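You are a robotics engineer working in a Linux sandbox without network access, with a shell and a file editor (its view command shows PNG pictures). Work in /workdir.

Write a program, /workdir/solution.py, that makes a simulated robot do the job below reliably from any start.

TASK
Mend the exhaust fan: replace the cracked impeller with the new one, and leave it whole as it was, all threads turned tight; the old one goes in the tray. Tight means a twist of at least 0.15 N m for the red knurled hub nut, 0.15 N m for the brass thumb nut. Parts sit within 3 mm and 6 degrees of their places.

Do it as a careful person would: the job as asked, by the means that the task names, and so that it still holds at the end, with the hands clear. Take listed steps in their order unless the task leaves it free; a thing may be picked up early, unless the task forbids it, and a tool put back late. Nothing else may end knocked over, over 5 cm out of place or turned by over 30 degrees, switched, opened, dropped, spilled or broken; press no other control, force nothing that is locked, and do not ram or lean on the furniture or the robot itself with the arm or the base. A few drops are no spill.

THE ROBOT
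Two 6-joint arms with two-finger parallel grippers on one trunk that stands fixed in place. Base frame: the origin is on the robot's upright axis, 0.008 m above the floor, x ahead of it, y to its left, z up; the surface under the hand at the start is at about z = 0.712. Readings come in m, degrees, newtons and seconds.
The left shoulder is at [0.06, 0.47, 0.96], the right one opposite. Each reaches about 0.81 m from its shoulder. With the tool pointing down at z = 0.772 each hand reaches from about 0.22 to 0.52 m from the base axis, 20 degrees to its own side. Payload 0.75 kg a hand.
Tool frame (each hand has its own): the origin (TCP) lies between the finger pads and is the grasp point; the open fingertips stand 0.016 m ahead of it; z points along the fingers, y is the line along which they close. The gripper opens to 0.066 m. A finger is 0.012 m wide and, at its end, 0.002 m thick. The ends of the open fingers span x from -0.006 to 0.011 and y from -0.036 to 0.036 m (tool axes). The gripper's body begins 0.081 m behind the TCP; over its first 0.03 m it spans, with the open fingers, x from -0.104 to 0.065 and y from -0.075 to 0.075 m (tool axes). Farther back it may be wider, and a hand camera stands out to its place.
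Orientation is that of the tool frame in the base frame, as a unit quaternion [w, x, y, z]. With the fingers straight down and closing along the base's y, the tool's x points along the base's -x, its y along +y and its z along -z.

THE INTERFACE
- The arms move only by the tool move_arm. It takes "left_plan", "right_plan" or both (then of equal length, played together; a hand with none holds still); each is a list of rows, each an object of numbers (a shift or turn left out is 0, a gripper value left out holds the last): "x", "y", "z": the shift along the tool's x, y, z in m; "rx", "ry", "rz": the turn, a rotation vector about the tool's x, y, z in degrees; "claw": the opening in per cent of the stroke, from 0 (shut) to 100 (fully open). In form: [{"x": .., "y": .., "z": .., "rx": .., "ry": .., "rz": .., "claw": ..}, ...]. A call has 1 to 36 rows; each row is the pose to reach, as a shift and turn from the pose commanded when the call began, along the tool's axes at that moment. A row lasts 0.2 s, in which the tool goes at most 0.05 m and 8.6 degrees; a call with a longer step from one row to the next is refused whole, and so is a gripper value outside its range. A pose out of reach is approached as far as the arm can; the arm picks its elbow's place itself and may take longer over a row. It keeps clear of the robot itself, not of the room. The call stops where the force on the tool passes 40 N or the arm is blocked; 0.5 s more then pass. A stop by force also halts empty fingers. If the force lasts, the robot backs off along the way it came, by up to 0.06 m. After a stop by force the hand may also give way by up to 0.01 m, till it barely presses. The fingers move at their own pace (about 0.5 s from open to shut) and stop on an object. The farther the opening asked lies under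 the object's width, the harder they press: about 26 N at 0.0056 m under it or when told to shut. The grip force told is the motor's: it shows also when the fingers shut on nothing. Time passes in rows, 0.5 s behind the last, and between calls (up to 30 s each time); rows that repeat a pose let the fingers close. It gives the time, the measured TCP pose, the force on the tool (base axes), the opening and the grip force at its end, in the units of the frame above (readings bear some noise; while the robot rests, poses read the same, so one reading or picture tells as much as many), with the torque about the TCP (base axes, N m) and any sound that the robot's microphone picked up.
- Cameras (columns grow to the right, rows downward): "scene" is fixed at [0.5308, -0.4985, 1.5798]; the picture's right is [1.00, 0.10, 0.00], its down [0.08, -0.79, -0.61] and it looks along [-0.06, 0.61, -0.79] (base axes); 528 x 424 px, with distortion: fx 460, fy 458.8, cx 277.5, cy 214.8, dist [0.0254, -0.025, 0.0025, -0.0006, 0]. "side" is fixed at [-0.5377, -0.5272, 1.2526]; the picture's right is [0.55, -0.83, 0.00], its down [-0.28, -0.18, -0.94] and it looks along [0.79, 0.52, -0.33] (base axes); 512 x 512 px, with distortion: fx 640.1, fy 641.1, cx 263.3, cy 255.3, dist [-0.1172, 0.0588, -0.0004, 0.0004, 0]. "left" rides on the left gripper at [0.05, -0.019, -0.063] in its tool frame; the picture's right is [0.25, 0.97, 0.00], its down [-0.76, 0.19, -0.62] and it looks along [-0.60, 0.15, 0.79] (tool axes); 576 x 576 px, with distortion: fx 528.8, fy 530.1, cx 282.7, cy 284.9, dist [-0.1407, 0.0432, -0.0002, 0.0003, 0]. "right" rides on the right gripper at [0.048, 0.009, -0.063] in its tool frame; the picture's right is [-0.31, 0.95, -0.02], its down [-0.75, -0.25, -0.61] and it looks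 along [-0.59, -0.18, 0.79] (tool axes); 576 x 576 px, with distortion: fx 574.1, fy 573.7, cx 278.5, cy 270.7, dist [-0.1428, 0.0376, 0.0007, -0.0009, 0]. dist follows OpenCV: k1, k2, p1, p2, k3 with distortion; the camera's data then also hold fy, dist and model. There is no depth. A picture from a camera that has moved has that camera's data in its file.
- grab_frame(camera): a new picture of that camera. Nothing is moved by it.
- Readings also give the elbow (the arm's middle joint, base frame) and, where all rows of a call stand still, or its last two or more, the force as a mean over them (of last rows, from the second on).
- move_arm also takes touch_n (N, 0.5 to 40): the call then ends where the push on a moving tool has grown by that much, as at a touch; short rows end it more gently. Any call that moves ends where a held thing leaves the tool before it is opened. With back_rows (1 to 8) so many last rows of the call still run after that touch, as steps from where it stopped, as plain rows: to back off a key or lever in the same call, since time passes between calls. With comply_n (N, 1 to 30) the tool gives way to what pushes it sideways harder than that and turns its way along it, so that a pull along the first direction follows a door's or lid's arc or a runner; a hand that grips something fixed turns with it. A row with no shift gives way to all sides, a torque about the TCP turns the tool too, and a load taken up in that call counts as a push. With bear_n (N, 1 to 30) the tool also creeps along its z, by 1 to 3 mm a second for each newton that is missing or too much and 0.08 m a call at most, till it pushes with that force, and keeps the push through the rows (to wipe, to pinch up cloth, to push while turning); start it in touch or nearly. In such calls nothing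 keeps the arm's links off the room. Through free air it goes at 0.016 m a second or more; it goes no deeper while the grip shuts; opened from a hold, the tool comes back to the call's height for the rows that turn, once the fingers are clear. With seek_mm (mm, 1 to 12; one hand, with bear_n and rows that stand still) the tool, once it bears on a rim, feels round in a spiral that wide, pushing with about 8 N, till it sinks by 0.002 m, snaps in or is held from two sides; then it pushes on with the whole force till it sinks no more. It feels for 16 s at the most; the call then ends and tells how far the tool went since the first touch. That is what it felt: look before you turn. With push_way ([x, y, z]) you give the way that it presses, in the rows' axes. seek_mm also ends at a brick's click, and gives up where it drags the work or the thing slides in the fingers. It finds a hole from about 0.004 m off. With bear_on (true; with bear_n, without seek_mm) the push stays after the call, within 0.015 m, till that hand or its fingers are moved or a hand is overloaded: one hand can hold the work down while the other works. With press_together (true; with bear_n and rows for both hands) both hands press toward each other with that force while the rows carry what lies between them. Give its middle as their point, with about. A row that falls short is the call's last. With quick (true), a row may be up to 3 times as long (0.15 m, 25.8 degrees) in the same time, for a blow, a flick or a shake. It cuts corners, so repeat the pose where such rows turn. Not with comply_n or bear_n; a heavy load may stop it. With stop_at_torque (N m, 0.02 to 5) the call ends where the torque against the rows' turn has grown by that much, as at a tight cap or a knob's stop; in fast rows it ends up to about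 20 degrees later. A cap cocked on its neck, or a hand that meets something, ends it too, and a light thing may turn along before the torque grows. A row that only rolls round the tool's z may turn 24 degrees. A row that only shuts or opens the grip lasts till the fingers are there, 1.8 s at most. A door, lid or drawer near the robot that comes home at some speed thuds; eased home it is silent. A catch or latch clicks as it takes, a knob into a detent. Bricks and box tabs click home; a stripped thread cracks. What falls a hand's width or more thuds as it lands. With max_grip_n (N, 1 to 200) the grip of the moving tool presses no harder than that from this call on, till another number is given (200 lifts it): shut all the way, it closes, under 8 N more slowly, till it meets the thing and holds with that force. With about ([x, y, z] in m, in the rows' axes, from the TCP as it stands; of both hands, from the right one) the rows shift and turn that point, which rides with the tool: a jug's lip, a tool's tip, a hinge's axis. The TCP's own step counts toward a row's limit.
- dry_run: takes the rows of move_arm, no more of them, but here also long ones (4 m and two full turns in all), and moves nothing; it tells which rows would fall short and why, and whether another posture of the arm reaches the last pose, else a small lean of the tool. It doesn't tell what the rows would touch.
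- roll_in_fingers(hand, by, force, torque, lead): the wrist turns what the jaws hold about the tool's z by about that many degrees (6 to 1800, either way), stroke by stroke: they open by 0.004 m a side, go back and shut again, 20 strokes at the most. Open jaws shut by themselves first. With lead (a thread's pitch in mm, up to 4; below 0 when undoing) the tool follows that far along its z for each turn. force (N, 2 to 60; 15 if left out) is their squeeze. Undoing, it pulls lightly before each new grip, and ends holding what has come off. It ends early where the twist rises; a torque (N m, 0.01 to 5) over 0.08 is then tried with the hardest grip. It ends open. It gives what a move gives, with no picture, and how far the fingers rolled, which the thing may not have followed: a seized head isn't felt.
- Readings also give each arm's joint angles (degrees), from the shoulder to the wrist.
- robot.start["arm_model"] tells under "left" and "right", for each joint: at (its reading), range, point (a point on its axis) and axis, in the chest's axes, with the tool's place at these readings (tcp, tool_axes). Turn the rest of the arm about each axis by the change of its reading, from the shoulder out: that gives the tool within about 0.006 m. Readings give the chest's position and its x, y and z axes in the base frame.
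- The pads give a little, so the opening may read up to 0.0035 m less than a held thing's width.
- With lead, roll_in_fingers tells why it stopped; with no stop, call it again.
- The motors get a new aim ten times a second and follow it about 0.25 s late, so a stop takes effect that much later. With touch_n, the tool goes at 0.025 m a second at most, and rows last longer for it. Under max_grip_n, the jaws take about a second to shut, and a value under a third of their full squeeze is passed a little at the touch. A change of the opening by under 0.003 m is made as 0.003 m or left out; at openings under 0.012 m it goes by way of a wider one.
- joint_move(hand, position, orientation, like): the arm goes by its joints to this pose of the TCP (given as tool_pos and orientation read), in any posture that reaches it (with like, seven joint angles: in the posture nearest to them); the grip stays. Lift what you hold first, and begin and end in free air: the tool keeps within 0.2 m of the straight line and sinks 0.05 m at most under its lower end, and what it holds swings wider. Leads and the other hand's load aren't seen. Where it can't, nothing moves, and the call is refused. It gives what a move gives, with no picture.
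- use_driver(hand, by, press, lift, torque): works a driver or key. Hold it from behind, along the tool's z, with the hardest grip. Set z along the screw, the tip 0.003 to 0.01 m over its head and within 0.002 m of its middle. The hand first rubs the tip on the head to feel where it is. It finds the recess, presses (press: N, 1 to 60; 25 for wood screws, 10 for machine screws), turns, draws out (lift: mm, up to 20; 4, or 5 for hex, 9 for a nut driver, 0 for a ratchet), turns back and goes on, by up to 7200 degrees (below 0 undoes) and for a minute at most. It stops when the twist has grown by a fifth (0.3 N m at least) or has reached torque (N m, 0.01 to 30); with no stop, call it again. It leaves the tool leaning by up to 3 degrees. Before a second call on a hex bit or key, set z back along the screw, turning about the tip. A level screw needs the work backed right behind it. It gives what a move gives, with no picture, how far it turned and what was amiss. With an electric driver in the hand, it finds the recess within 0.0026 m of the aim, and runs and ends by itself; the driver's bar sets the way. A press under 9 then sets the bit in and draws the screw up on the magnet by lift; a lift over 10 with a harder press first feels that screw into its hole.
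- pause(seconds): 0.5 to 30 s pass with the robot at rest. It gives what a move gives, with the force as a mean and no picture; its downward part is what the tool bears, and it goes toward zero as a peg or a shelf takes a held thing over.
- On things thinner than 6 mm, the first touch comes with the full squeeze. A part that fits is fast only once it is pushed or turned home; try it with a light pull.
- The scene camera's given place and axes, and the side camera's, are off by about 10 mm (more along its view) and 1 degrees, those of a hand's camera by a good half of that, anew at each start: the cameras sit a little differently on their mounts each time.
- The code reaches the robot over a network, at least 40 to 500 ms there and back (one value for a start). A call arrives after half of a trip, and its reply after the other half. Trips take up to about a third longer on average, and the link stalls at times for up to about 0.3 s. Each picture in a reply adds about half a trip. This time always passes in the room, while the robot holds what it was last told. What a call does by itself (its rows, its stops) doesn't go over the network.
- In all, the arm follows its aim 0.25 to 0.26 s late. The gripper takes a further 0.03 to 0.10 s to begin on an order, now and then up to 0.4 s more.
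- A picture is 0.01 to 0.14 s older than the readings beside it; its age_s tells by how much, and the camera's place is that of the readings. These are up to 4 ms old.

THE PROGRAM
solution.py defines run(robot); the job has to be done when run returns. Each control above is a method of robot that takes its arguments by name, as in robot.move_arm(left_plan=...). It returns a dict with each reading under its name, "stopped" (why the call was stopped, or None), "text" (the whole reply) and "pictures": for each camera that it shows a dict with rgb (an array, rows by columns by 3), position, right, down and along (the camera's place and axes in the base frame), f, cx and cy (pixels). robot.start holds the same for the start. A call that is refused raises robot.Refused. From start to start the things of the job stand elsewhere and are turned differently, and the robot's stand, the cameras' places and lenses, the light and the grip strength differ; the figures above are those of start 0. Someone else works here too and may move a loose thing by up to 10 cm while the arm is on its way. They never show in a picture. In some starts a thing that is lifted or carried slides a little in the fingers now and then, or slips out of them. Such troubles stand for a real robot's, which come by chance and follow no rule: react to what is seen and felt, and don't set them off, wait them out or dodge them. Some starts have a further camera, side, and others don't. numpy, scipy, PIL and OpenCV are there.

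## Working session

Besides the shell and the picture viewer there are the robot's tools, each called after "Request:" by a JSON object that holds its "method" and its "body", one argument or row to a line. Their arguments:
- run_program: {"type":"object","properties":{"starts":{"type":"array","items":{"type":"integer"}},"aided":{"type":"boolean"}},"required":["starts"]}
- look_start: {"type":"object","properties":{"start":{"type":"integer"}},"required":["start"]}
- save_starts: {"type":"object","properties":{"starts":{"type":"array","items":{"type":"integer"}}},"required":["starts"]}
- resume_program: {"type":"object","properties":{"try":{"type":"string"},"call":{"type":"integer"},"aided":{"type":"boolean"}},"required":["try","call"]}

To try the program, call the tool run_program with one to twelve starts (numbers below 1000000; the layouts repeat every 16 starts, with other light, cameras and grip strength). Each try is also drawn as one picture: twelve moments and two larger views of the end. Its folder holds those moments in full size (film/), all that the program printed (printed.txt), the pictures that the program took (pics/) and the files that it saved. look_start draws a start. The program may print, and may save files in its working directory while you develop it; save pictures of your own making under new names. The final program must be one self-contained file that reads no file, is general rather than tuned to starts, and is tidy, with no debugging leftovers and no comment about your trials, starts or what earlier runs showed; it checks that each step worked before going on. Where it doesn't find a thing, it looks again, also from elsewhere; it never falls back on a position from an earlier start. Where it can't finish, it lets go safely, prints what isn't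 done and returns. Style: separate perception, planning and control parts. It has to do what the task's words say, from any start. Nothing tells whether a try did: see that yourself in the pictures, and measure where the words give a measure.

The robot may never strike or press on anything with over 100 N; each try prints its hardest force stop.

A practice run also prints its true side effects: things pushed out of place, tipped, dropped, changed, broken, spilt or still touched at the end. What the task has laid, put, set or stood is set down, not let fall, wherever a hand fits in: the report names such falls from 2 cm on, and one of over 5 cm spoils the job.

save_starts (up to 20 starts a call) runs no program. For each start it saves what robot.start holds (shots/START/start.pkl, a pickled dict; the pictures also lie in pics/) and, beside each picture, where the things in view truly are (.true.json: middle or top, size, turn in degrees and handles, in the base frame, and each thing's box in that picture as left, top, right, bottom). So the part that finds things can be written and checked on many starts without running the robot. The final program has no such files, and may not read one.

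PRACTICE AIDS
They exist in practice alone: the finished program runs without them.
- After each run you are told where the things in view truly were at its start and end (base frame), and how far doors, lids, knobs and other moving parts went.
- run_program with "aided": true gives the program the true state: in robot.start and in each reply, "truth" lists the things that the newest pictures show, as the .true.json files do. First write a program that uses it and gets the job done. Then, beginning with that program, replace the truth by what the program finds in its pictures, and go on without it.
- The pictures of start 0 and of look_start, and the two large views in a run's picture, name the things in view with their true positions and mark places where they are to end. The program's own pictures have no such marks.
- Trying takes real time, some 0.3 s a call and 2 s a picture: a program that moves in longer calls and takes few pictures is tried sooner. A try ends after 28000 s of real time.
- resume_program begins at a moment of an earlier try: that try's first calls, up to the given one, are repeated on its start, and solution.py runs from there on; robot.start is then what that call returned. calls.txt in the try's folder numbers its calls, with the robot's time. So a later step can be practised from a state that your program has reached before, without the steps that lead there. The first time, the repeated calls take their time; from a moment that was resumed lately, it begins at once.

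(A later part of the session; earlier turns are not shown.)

```bash
cd /workdir && wc -l src/*.py dev/*.py && cat src/a_geometry.py src/b_shapes.py src/c_perception.py
```

```text
   118 src/a_geometry.py
   242 src/b_shapes.py
   451 src/c_perception.py
   322 src/d_planning.py
   237 src/e_control.py
   684 src/f_job.py
    17 dev/brief.py
     6 dev/build.py
    22 dev/bundle0.py
   143 dev/core0.py
    16 dev/ed.py
    97 dev/ex.py
    69 dev/ex2.py
    16 dev/geo.py
    79 dev/hook.py
    15 dev/kin0.py
  2054 dev/lib.py
    14 dev/mont.py
    35 dev/smoke.py
    10 dev/summ.py
    17 dev/t1.py
    15 dev/t10.py
    20 dev/t11.py
    37 dev/t12.py
    28 dev/t13.py
    12 dev/t14.py
     7 dev/t15.py
    18 dev/t16.py
    10 dev/t17.py
    10 dev/t19.py
    92 dev/t2.py
    14 dev/t20.py
    14 dev/t21.py
    12 dev/t22.py
    10 dev/t23.py
    13 dev/t24.py
    21 dev/t25.py
     7 dev/t26.py
    16 dev/t27.py
    22 dev/t28.py
     8 dev/t29.py
    17 dev/t3.py
    14 dev/t30.py
     9 dev/t31.py
    22 dev/t32.py
    15 dev/t33.py
    19 dev/t34.py
    11 dev/t35.py
    22 dev/t36.py
    16 dev/t37.py
     9 dev/t38.py
    24 dev/t4.py
    19 dev/t5.py
     9 dev/t6.py
     7 dev/t7.py
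    10 dev/t8.py
    21 dev/t9.py
   126 dev/tools.py
     3 dev/wrapper.py
  5423 total
"""Replace the cracked impeller of an exhaust fan.

The fan is taken apart from the top (thumb nuts, guard, hub nut, collar, impeller), the loose
parts are parked on the free cloth beside it, and it is built up again round the new impeller.
The arm's readings are only roughly right, so each grasp and each fit is steered by a hand camera.

Parts of this file: geometry, shapes of the things, perception, planning, control, the job.
Lengths are in metres, angles in radians unless named otherwise; a pose is a 4 x 4 matrix.
"""
from collections import namedtuple
from contextlib import contextmanager, suppress
from copy import copy
from functools import cached_property, partial
from itertools import combinations, product, takewhile

import cv2
import numpy as np
from scipy.optimize import least_squares
from scipy.spatial.transform import Rotation

# ======================================================================================
# Geometry
# ======================================================================================

MM = 0.001
DEG = np.pi / 180
UP = np.array([0.0, 0.0, 1.0])
FINGERS_DOWN = np.diag([-1.0, 1.0, -1.0])


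def turn(vector):
    return cv2.Rodrigues(np.asarray(vector, float))[0]


def turn_vector(matrix):
    return Rotation.from_matrix(matrix[:3, :3]).as_rotvec()


def unit(vectors):
    return vectors / np.maximum(np.linalg.norm(vectors, axis=-1, keepdims=True), 1e-12)


def wrap(angle, period=2 * np.pi):
    return (angle + period / 2) % period - period / 2


def pose_of(position=(0, 0, 0), rotation=None):
    pose = np.eye(4)
    pose[:3, 3] = position
    if rotation is not None:
        pose[:3, :3] = rotation
    return pose


def upright(position, yaw=0.0):
    return pose_of(position, turn(UP * yaw))


def pointing_down(position, yaw=0.0):
    return pose_of(position, turn(UP * yaw) @ FINGERS_DOWN)


def yaw_of(pose):
    """The turn about the vertical, of an upright thing or of a hand that points down."""
    return np.arctan2(-pose[0, 1], pose[1, 1])


def tilt_of(pose):
    return np.arccos(np.clip(pose[2, 2], -1, 1))


def on_edge(pose):
    """Whether a thing lies neither upright nor upside down."""
    return np.sin(tilt_of(pose)) > np.sin(15 * DEG)


def levelled(pose):
    return upright(pose[:3, 3], yaw_of(pose))


def inverse(pose):
    return pose_of(-pose[:3, :3].T @ pose[:3, 3], pose[:3, :3].T)


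def carry(pose, points):
    return np.asarray(points) @ pose[:3, :3].T + pose[:3, 3]


def shifted(pose, shift):
    return pose_of(pose[:3, 3] + shift, pose[:3, :3])


def nudged(pose, step):
    """The pose shifted by step[:3] and turned about its own origin by step[3:], in outer axes."""
    return pose_of(pose[:3, 3] + step[:3], turn(step[3:]) @ pose[:3, :3])


def gap(start, end):
    """The step that nudges start to end."""
    return np.r_[end[:3, 3] - start[:3, 3], turn_vector(end[:3, :3] @ start[:3, :3].T)]


def distance(first, second):
    """How far apart two poses are, seen from above."""
    return np.linalg.norm(first[:2, 3] - second[:2, 3])


def lever(arm):
    """Turns a step of a rigid body at one point into its step at the point `arm` away."""
    matrix = np.eye(6)
    matrix[:3, 3:] = np.cross(np.eye(3), arm).T
    return matrix


def around(angles):
    return np.stack([np.cos(angles), np.sin(angles), np.zeros_like(angles)], -1)


# ======================================================================================
# Shapes of the things (own frames with z up from the foot, nominal sizes in millimetres)
# ======================================================================================

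# Kinds of edge: any change of colour, the border of something green, the border of something
# dark. The last two run with the thing on their left.
STEP, GREEN, DARK = range(3)

# An edge with a bulge is the outline of a tube of that radius, to the right of its middle line.
Edges = namedtuple("Edges", "points tangents kinds bulges")
Cylinder = namedtuple("Cylinder", "x y radius bore bottom top")


def hidden(points, eye, cylinders):
    """Which points lie behind one of the cylinders."""
    behind = np.zeros(len(points), bool)
    rays = eye - points
    climb = np.where(abs(rays[:, 2]) < 1e-9, 1e-9, rays[:, 2])
    run = np.maximum((rays[:, :2] ** 2).sum(1), 1e-12)
    for x, y, radius, bore, bottom, top in cylinders:
        enter, leave = np.sort(np.clip(([[bottom], [top]] - points[:, 2]) / climb, 0, 1), 0)
        offsets = points[:, :2] - (x, y)
        nearest = np.clip(-(offsets * rays[:, :2]).sum(1) / run, enter, leave)
        shares = np.array([nearest, enter, leave])[..., None]
        radii = np.linalg.norm(offsets + shares * rays[:, :2], axis=2)
        behind |= (leave - enter > 1e-3) & (radii[0] < 0.99 * radius) & (radii.max(0) > bore)
    return behind


class Shape:
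    """Edges to look for, upright cylinders that hide edges, and convex hulls of the bulk."""

    def __init__(self, edges=(), solids=(), hulls=()):
        self.edges, self.solids, self.hulls = list(edges), list(solids), list(hulls)

    def __add__(self, other):
        return Shape(self.edges + other.edges, self.solids + other.solids,
                     self.hulls + other.hulls)

    @property
    def count(self):
        return sum(len(edges.points) for edges in self.edges)

    @cached_property
    def corners(self):
        return np.concatenate(self.hulls)

    @property
    def radius(self):
        return np.linalg.norm(self.corners[:, :2], axis=1).max()

    def laid(self, position, rotation):
        """The pose in which the shape, turned that way, lies on a level surface at a position."""
        corners = self.corners @ rotation.T
        return pose_of(position - np.r_[corners.mean(0)[:2], corners[:, 2].min()], rotation)

    def placed(self, shift=(0, 0, 0), yaw=0.0, scale=1.0):
        """The shape scaled and turned about its origin, and then shifted."""
        pose, lift = upright(shift, yaw), shift[2]
        edges = [Edges(carry(pose, scale * points), along @ pose[:3, :3].T, kinds, scale * bulges)
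                 for points, along, kinds, bulges in self.edges]
        solids = [Cylinder(*carry(pose, (x, y, 0))[:2], radius, bore, bottom + lift, top + lift)
                  for x, y, radius, bore, bottom, top in scale * np.array(self.solids)]
        return Shape(edges, solids, [carry(pose, scale * hull) for hull in self.hulls])

    def repeated(self, count):
        return sum((self.placed(yaw=2 * np.pi * k / count) for k in range(count)), Shape())

    def contours(self, eye):
        points, tangents, kinds, bulges = (np.concatenate(column) for column in zip(*self.edges))
        sideways = np.cross(tangents, eye - points)
        sine = np.clip(abs(bulges) / np.maximum(np.linalg.norm(sideways, axis=1), 1e-9), 0, 1)
        points = (points + (bulges * np.sqrt(1 - sine ** 2))[:, None] * unit(sideways)
                  + (abs(bulges) * sine)[:, None] * unit(np.cross(sideways, tangents)))
        return points, tangents, kinds

    def seen_from(self, eye):
        """Points, tangents and kinds of the edges that the eye can see."""
        contours = self.contours(eye)
        visible = ~hidden(contours[0], eye, self.solids)
        return [column[visible] for column in contours]


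def edge(points, tangents, kind, bulge):
    count = len(points)
    return Shape([Edges(points, tangents, np.full(count, kind), np.full(count, float(bulge)))])


def line(start, end, count, kind=STEP, bulge=0):
    start, end = np.array(start, float), np.array(end, float)
    shares = (np.arange(count)[:, None] + 0.7) / (count + 0.4)
    return edge(start + shares * (end - start), np.tile(unit(end - start), (count, 1)), kind, bulge)


def ring(radius, height, count, bulge=0):
    angles = np.arange(count) * 2 * np.pi / count
    return edge(radius * around(angles) + height * UP, around(angles + np.pi / 2), STEP, bulge)


def tube(start, end, radius, count):
    return line(start, end, count, bulge=radius) + line(start, end, count, bulge=-radius)


def wire(corners):
    """The bulk of a thin wire."""
    ball = 1.2 * np.r_[np.eye(3), -np.eye(3)]
    return Shape(hulls=[np.r_[start + ball, end + ball]
                        for start, end in zip(corners, corners[1:])])


def solid(radius, bottom, top, bore=0):
    circle = radius * around(np.arange(16) * np.pi / 8)
    return Shape(solids=[Cylinder(0, 0, radius, bore, bottom, top)],
                 hulls=[np.r_[circle + bottom * UP, circle + top * UP]])


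def block(low, high):
    return Shape(hulls=[np.array(list(product(*zip(low, high))), float)])


def column(radius, bottom, top, count):
    """An upright cylinder with its flanks and its top edge."""
    flank_count = int(np.clip(count * (top - bottom) / (6 * radius), 2, 10))
    return (solid(radius, bottom, top) + ring(radius, top, count)
            + tube(bottom * UP, top * UP, radius, flank_count))


FINGER_TIP = 16 * MM


def finger_corner(opening, side, back, camera_side, outer):
    """A corner of a finger's cross-section, `back` behind its tip, in the tool frame."""
    x = 7.6 * MM + 0.209 * back if camera_side else -2.3 * MM - 0.335 * back
    y = 1.9 * MM + 0.415 * back if outer else 0.087 * back
    return x, side * (opening / 2 + y), FINGER_TIP - back


def fingers_shape(opening):
    outline = (((0, True, False), (0, False, False), 10),
               ((0, False, False), (30 * MM, False, False), 16),
               ((20 * MM, True, True), (0, True, True), 16))
    return sum((line(*[finger_corner(opening, side, *end) for end in (start, stop)][::side],
                     count, DARK)
                for side in (-1, 1) for start, stop, count in outline), Shape())


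def finger_hulls(opening):
    return [np.array([finger_corner(opening, side, back, camera_side, outer)
                      for back in np.linspace(0, 70 * MM, 5)
                      for camera_side in (True, False) for outer in (True, False)])
            for side in (-1, 1)]


def hand_points():
    """Points on the gripper's body and its camera, in the tool frame."""
    body = grid((85, 75, 20), (21.25, 25, 20)) + (-20, 0, -101)
    camera = grid((15, 45, 0), (15, 15, 1)) + (55, 0, -50)
    wrist = grid((40, 40, 60), (20, 20, 30)) + (0, 0, -180)
    return np.r_[body, camera, wrist] * MM


POST_OFFSET, STUD_TOP, SHAFT_TOP, HUB_SEAT, TRAY_FLOOR = 100.7, 76.8, 81.8, 32, 4


def housing_shape():
    """The square plate with the duct; the two posts stand on the x axis."""
    corner = 85 * np.sqrt(2)
    plate = line((corner, 0, 3), (0, corner, 3), 40, GREEN).repeated(4)
    plate += block((-85, -85, 0), (85, 85, 3)).placed(yaw=45 * DEG)
    hole = ring(3, 3, 10).placed((0, 101, 0))
    post = (tube(6 * UP, 58 * UP, 7.9, 8) + solid(7.9, 0, 61)).placed((POST_OFFSET, 0, 0))
    return plate + (hole + post).repeated(2) + solid(66.25, 0, 61, bore=62.6)


def rim_shape():
    return ring(66.25, 61, 60) + ring(62.6, 61, 60)


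def hub_shape():
    return column(17.05, 14, 29.8, 36) + solid(17.05, 0, 14) + ring(4.3, 29.8, 12)


def impeller_shape():
    """A tall hub with five pitched blades low on it; the first one lies along x."""
    pitch = turn((24 * DEG, 0, 0))
    half = [(20, 7.75), (45, 16.55), (50.5, 16.5), (54.5, 11), (56.5, 3)]
    corners = [pitch @ (u, side * v, 0) + 10 * UP for side in (-1, 1) for u, v in half[::-side]]
    blade = Shape(hulls=[np.array(corners + [10 * UP])])
    for first, count in ((0, 7), (3, 3), (5, 3), (8, 7)):
        blade += line(corners[first], corners[first + 1], count, bulge=0.8)
    return blade.repeated(5) + hub_shape()


def motor_shape():
    return ring(25.85, 27, 30)


def shaft_shape():
    return tube(36 * UP, 71 * UP, 3.9, 10) + solid(3.9, 30, 80) + ring(3.05, SHAFT_TOP, 14)


def stud_shape():
    return tube(65 * UP, 74 * UP, 2.8, 3) + solid(2.8, 61, 75) + ring(2, STUD_TOP, 8)


def collar_shape():
    return column(10.5, 0, 10, 36) + ring(10.5, 0, 30) + ring(4.3, 10, 14) + ring(4.3, 0, 14)


def hub_nut_shape():
    dome = ring(6.5, 12.2, 60, bulge=6.5) + solid(11, 0, 16.5) + solid(7, 0, 19)
    knurl = solid(13, 0, 14) + tube(2 * UP, 11 * UP, 13.3, 4)
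    return knurl + ring(13, 0, 48) + ring(13, 14, 36) + dome + ring(4.2, 0, 14)


def thumb_nut_shape():
    neck = solid(7, 0, 6) + ring(7, 0, 20) + ring(3.23, 0, 12)
    return column(12.88, 6, 16.9, 40) + ring(3.23, 16.9, 12) + ring(13, 6, 30) + neck


def guard_shape():
    """A dome of wire rings with a knob on top and two eyed arms along x."""
    shape = (ring(14.5, 49.3, 40, bulge=1.5) + tube(38 * UP, 48 * UP, 16, 3) + ring(16, 36.6, 30)
             + solid(16.15, 36.6, 49.3))
    rings = [(26, 37.1), (37, 33), (47, 26), (57, 16), (63.8, 4.9)]
    circle = around(np.arange(25) * np.pi / 12)
    for radius, height in rings:
        flanks = ring(radius - 0.75, height, 18) + ring(radius + 0.65, height, 18)
        shape += flanks.placed(yaw=10 * DEG) + wire(radius * circle + (height - 0.7) * UP)
    spoke = wire([np.array([radius, 0, height - 1]) for radius, height in [(16, 39)] + rings])
    eye = ring(9.05, 3.8, 16) + ring(3.55, 3.8, 10) + solid(9, 0, 3.7)
    arm = line((68, 4.9, 3.8), (92, 4.9, 3.8), 7) + line((68, -4.9, 3.8), (92, -4.9, 3.8), 7)
    arm += block((62, -5, 0), (95, 5, 3.8)) + eye.placed((POST_OFFSET, 0, 0))
    return shape + spoke.repeated(6) + arm.repeated(2)


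def tray_shape():
    rim = line((66, 73.5, 20), (-66, 73.5, 20), 24) + line((73, 68, 20), (68, 73, 20), 1)
    wall = rim + line((60, 71, 2), (-60, 71, 2), 10) + block((-77, 71, 0), (77, 77, 20))
    return wall.repeated(4) + block((-80, -80, 0), (80, 80, TRAY_FLOOR))


# ======================================================================================
# Perception
# ======================================================================================

# `count` edge points of a shape were matched, which is `share` of those in view.
< truncated lines 427-565 >
...k([((view.project(points + 1e-5 * axis) - pixels) * normals).sum(1) / 1e-5
                           for axis in np.eye(3)], 1)
        jacobian = np.c_[slopes, np.cross(points - pose[:3, 3], slopes)]
        clarity = np.clip((contrast - 0.02) / 0.06, 0, 1)
        step, pull = np.zeros(6), trust @ gap(pose, expected)
        for width in reach * np.array([1, 0.6, 0.35, 0.25]):
            weighted = jacobian.T * clarity / (1 + ((offsets - jacobian @ step) / width) ** 2) ** 2
            information = weighted @ jacobian + trust
            step = np.linalg.solve(information, weighted @ offsets + pull)
        pose = nudged(pose, step)
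    matched = (abs(offsets - jacobian @ step) < 1.2) & (clarity > 0.3)
    return Fit(pose, np.linalg.inv(information), matched.mean(), matched.sum())


def ladder(half, step):
    return np.arange(-round(half / step), round(half / step) + 1) * step


def grid(halves, steps):
    axes = np.meshgrid(*[ladder(half, step) for half, step in zip(halves, steps)])
    return np.stack([axis.ravel() for axis in axes], 1)


def candidates(view, shape, middle, ranges, slack, thinning=1):
    """Scores poses within the ranges (x, y, z, yaw) of the middle one; gives the best few."""
    points = view.outline(shape, middle)[0]
    ray = points.mean(0) - view.camera[:3, 3]
    pitch = 1.3 * slack * np.linalg.norm(ray) / view.focal[0]
    radius = np.linalg.norm(points - points.mean(0), axis=1).mean()
    lattice = grid(ranges[:3], (pitch, pitch, pitch * max(abs(ray[2]), radius) / radius))
    batches, found = np.array_split(lattice, 1 + len(lattice) // 20000), []
    for yaw, shifts in product(ladder(ranges[3], pitch / radius), batches):
        moves = view.homogeneous(view.camera[:3, 3] + shifts)
        pose = nudged(middle, np.r_[0, 0, 0, 0, 0, yaw])
        points, _, normals, kinds = (column[::thinning] for column in view.outline(shape, pose))
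        turns = np.arctan2(normals[:, 1], normals[:, 0]) / (2 * np.pi)
        directions = np.round(turns * view.DIRECTIONS).astype(int)
        directions %= np.where(kinds == STEP, view.DIRECTIONS // 2, view.DIRECTIONS)
        scores = np.zeros(len(shifts), np.float32)
        for kind, direction in set(zip(kinds, directions)):
            alike = points[(kinds == kind) & (directions == direction)]
            x, y, depth = view.homogeneous(alike)[:, :, None] + moves[:, None]
            depth = np.maximum(depth, 2 * MM)
            scores += cv2.remap(view.evidence(kind, direction, slack), x / depth, y / depth,
                                cv2.INTER_NEAREST).sum(0)
        for _ in range(3):
            best = scores.argmax()
            found.append((scores[best], shifted(pose, shifts[best])))
            scores[np.linalg.norm(shifts - shifts[best], axis=1) < 3 * pitch] = -np.inf
    return found


def foremost(scored, count):
    return [pose for _, pose in sorted(scored, key=lambda one: -one[0])[:count]]


def quality(fit):
    return fit.count * fit.share ** 2


def best_of(fits):
    return max(fits, key=quality, default=Fit(None, None, 0.0, 0))


def most_agreed(fits):
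    """Of fits in several views, the one that the others bear out best."""
    def support(fit):
        return quality(fit) + sum(quality(other) for other in fits
                                  if distance(fit.pose, other.pose) < 20 * MM) * 3

    return max(fits, key=support, default=None)


def locate(view, shape, expected, covariance, slack=3):
    """Finds the shape anywhere within 2.5 standard deviations of the expected pose."""
    ranges = 2.5 * np.sqrt(np.diag(covariance))[[0, 1, 2, 5]]
    starts = foremost(candidates(view, shape, expected, ranges, slack), 4)
    return best_of(refine(view, shape, expected, covariance, start) for start in starts)


def search(view, shape, centre, radius, period, tilt, height):
    """Fits of a shape that lies like the pose `centre`, within `radius` of it, turned any way.

    `tilt` and `height` are the standard deviations of the level that it lies on.
    """
    size = 0.4 * (view.camera - centre)[2, 3]
    corners = grid((size / 2, size / 2, 0), [size / 2] * 3)
    ranges = (size / 2, size / 2, 2 * height, period / 2)
    covariance = spread(30 * MM, tilt, 10 * DEG if period else 1e-4, height)
    for shift in grid((radius, radius, 0), [size] * 3):
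        tile = shifted(centre, shift)
        if view.shows(view.project(tile[:3, 3] + corners)).sum() > 1:
            scored = candidates(view, shape, tile, ranges, 5, 1 + shape.count // 180)
            for start in foremost(scored, 3):
                expected = shifted(start, (centre - start)[2, 3] * UP)
                yield refine(view, shape, expected, covariance, start, (14, 12) + REACHES)


def find_mount(view, mount, opening):
    """Corrects where a hand camera sits by where it sees the fingers."""
    view = copy(view)
    view.camera = mount
    fit = locate(view, fingers_shape(opening), np.eye(4), spread(7 * MM, 1e-4))
    return fit._replace(pose=inverse(fit.pose) @ mount)


Sighting = namedtuple("Sighting", "joints camera fit")
Calibration = namedtuple("Calibration", "chain mount size landmark misfit")


def wobble(point, pivot, shift, angle):
    """The covariance of a pose at `point` that is seen from an unsure pose at `pivot`."""
    arm = lever(point[:3, 3] - pivot[:3, 3])
    return arm @ spread(shift, angle, angle) @ arm.T


def sight(view, joints, shape, pose, rough):
    """A sighting of a landmark whose pose is known well or roughly, if the view shows it."""
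    if view.shows(view.outline(shape, pose)[1]).sum() < 150:
        return None
    doubt = (8 * MM, 2.5 * DEG) if rough else (5 * MM, 1 * DEG)
    fit = locate(view, shape, pose, wobble(pose, view.camera, *doubt), 5)
    fit = refine(view, shape, fit.pose, spread(20 * MM, 5 * DEG, 5 * DEG))
    return Sighting(joints, view.camera, fit) if fit.share > 0.65 and fit.count > 120 else None


def calibrate(chain, mount, sightings, landmark, known):
    """Corrects an arm and its camera so that all sightings of an upright landmark agree.

    Unless the landmark is known, its pose and its size are found too.
    """
    freedom = 1e-3 if known else 1
    deviations = np.r_[np.array([1.5, 1.5, 1.5, 3, 2, 3, 0.5, 0.5, 0.5]) * DEG, [6 * MM] * 3,
                       freedom * np.array([0.05, 0.05, 0.05, 0, 0, 10 * DEG, 0.04])]
    whiteners = [np.linalg.inv(np.linalg.cholesky(
        4 * fit.covariance + wobble(fit.pose, camera, 0.6 * MM, 0.15 * DEG)))
        for _, camera, fit in sightings]

    def explain(numbers):
        offsets, twist, shift, step, growth = np.split(numbers * deviations, [6, 9, 12, 18])
        size, place = 1 + growth[0], nudged(landmark, step)
        arm = chain.corrected(offsets, shift)
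        pivot = 0.5 * FINGER_TIP * UP
        seat = pose_of(pivot, turn(twist)) @ shifted(mount, -pivot)
        misfit = []
        for (joints, camera, fit), whitener in zip(sightings, whiteners):
            local = inverse(camera) @ fit.pose
            local[:3, 3] *= size
            misfit.append(whitener @ gap(place, arm.forward(joints)[0] @ seat @ local))
        return Calibration(arm, seat, size, place, np.concatenate(misfit))

    return explain(least_squares(lambda numbers: np.r_[explain(numbers).misfit, numbers],
                                 np.zeros(len(deviations)), loss="soft_l1", f_scale=3).x)


def bare_table(views, points):
    """Which points of a level grid lie on a bare surface: there the views show the same pattern."""
    window = (21, 21)
    patterns = []
    for view in views:
        pixels = np.float32(view.project(points))
        tone = cv2.remap(np.log(cv2.blur(view.rgb, (3, 3)).sum(2) + 30), pixels, None,
                         cv2.INTER_LINEAR)
        detail = cv2.GaussianBlur(tone, (0, 0), 1) - cv2.GaussianBlur(tone, (0, 0), 3)
        detail /= np.sqrt(cv2.GaussianBlur(detail * detail, (0, 0), 3)) + 1e-3
        patterns.append(detail * view.shows(pixels))
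    likeness = np.zeros(points.shape[:2])
    for first, second in combinations(patterns, 2):
        energy = np.maximum(cv2.blur(first * first, window), cv2.blur(second * second, window))
        for shift in product(range(-2, 3), repeat=2):
            common = cv2.blur(first * np.roll(second, shift, (0, 1)), window)
            likeness = np.maximum(likeness, common / (energy + 0.05))
    return likeness > 0.55


class Thing:
    """Something with a shape, a last known pose, and the turn after which it looks the same."""

    def __init__(self, name, shape, period=0.0):
        self.name, self.shape, self.period = name, shape, period
        self.pose = None
        self.on_pin = False

    def turned_like(self, pose, yaw):
        """Of the poses that look like the given one, that with its yaw nearest to `yaw`."""
        angle = wrap(yaw - yaw_of(pose))
        if self.period:
            angle -= wrap(angle, self.period)
        return pose @ upright((0, 0, 0), angle)

    def period_at(self, pose):
        """The turn about the vertical after which it looks the same in that pose; 0 for any."""
        return 2 * np.pi if on_edge(pose) else self.period


class Part(Thing):
    """A part of the fan. It sits on a pin (the shaft or the studs) that ends at `pin` height.

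    It is gripped where it is `width` wide, with the fingertips `tips` above its foot. After a
    fall it may lie at one of the `tilts` (degrees).
    """

    def __init__(self, name, shape, scale, seat, pin, width, tips, period=0.0, pitch=0.0,
                 tilts=(0,)):
        super().__init__(name, shape.placed(scale=scale), period)
        self.seat = upright(scale * np.array(seat, float))
        self.travel = scale * (pin - seat[2])
        self.width, self.tips, self.pitch = scale * width, scale * tips, scale * pitch
        self.tilts = np.array(tilts) * DEG
        self.holes = np.zeros((1, 3))
        self.on_pin = True
        self.rise = self.thread = self.engaged = 0.0


class Bench:
    """What is known about the fan, its parts and the tray."""

    def __init__(self, scale):
        self.scale = scale
        self.fan = Thing("fan", housing_shape().placed(scale=scale), np.pi)
        self.tray = Thing("tray", tray_shape().placed(scale=MM), np.pi / 2)
        self.near_nut, self.far_nut = (
            Part(name, thumb_nut_shape(), scale, (x, 0, 65), STUD_TOP, 26, 5.5, pitch=1,
                 tilts=(0, 45, 90, 180))
            for name, x in (("near thumb nut", -POST_OFFSET), ("far thumb nut", POST_OFFSET)))
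        self.guard = Part("guard", guard_shape(), scale, (0, 0, 61), STUD_TOP, 32, 40, np.pi)
        self.guard.holes = scale * np.array([(-POST_OFFSET, 0, 0), (POST_OFFSET, 0, 0)])
        self.hub_nut = Part("hub nut", hub_nut_shape(), scale, (0, 0, 72), SHAFT_TOP, 26.6, 2.5,
                            pitch=1.25, tilts=(0, 90, 180))
        self.collar = Part("collar", collar_shape(), scale, (0, 0, 62), SHAFT_TOP, 21, 2.2,
                           tilts=(0, 90))
        self.old, self.new = (
            Part(name, impeller_shape(), scale, (0, 0, HUB_SEAT), SHAFT_TOP, 34, 18.5, 72 * DEG)
            for name in ("cracked impeller", "new impeller"))
        self.new.on_pin = False
        self.fasteners = [self.near_nut, self.far_nut, self.guard, self.hub_nut, self.collar]
        self.parts = self.fasteners + [self.old, self.new]
        self.table = None

    def note(self, thing, pose):
        thing.pose = pose
        for part in self.parts:
            if part.on_pin and thing is self.fan:
                part.pose = self.above_seat(part, part.rise)

    def above_seat(self, part, rise):
        return self.fan.pose @ shifted(part.seat, rise * UP)

    def offset(self, part, pose):
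        """How far at most a part's holes are beside their pins, and above their seats."""
        seat = self.above_seat(part, 0)
        gaps = carry(inverse(seat) @ part.turned_like(pose, yaw_of(seat)), part.holes) - part.holes
        return np.linalg.norm(gaps[:, :2], axis=1).max(), gaps[:, 2].max()

    def assembly(self):
        """The fan's shape with the parts that are on it, less the blades, which may turn."""
        shape = housing_shape() + stud_shape().placed((POST_OFFSET, 0, 0)).repeated(2)
        parts = [self.near_nut, self.far_nut, self.guard]
        if not self.guard.on_pin:
            covered = self.old.on_pin or self.new.on_pin
            shape += rim_shape() + shaft_shape()
            shape += hub_shape().placed(HUB_SEAT * UP) if covered else motor_shape()
            parts = self.fasteners
        return sum((part.shape.placed(part.seat[:3, 3] + part.rise * UP)
                    for part in parts if part.on_pin), shape.placed(scale=self.scale))

    def shape_of(self, thing):
        return self.assembly() if thing is self.fan else thing.shape

    def standing(self, *besides):
        """The things whose places on the table are known."""
        things = [self.fan, self.tray] + [part for part in self.parts if not part.on_pin]
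        return [thing for thing in things if thing.pose is not None and thing not in besides]

    def obstacles(self, *besides):
        return [(self.shape_of(thing), thing.pose) for thing in self.standing(*besides)]

    def in_tray(self, pose):
        return abs(carry(inverse(self.tray.pose), pose[:3, 3])[:2]).max() < 30 * MM

    def rests(self, thing, view):
        """How a thing may lie: its tilt and height over the table, and the doubts of both."""
        if thing is self.tray:
            return [(0, 0, 1 * DEG, 0.04 * (view.camera[2, 3] - self.table))]
        if thing is self.fan or thing.pose is None:
            return [(0, 0, 1 * DEG, 3 * MM)]
        if thing.period:
            return [(0, lift, 6 * DEG, 7 * MM) for lift in np.array([3, 35, 65]) * MM]
        return [(tilt, 0, 2 * DEG, 3 * MM) for tilt in thing.tilts]

    def scan(self, view, thing, near=None):
        """Good fits of a thing, best first: anywhere in the view, or close to a position."""
        others = self.standing(thing, self.tray)
        if thing in self.parts and thing.pose is not None:
            others = [part for part in self.parts if part is not thing]
        for other in others:
            view = view.without(self.shape_of(other).hulls, other.pose)
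        eye, fits = view.camera[:3, 3], []
        centre, radius = (eye, 1.6 * (eye[2] - self.table)) if near is None else (near, 0)
        for tilt, lift, *doubts in self.rests(thing, view):
            pose = thing.shape.laid(np.r_[centre[:2], self.table + lift], turn((0, tilt, 0)))
            fits += search(view, self.shape_of(thing), pose, radius, thing.period_at(pose), *doubts)
        fits = [fit for fit in fits if fit.share > 0.7 and fit.count > 0.3 * thing.shape.count]
        if thing is self.tray:
            fits = [fit._replace(pose=view.onto_level(fit.pose, self.table)) for fit in fits]
        return sorted(fits, key=quality, reverse=True)
```

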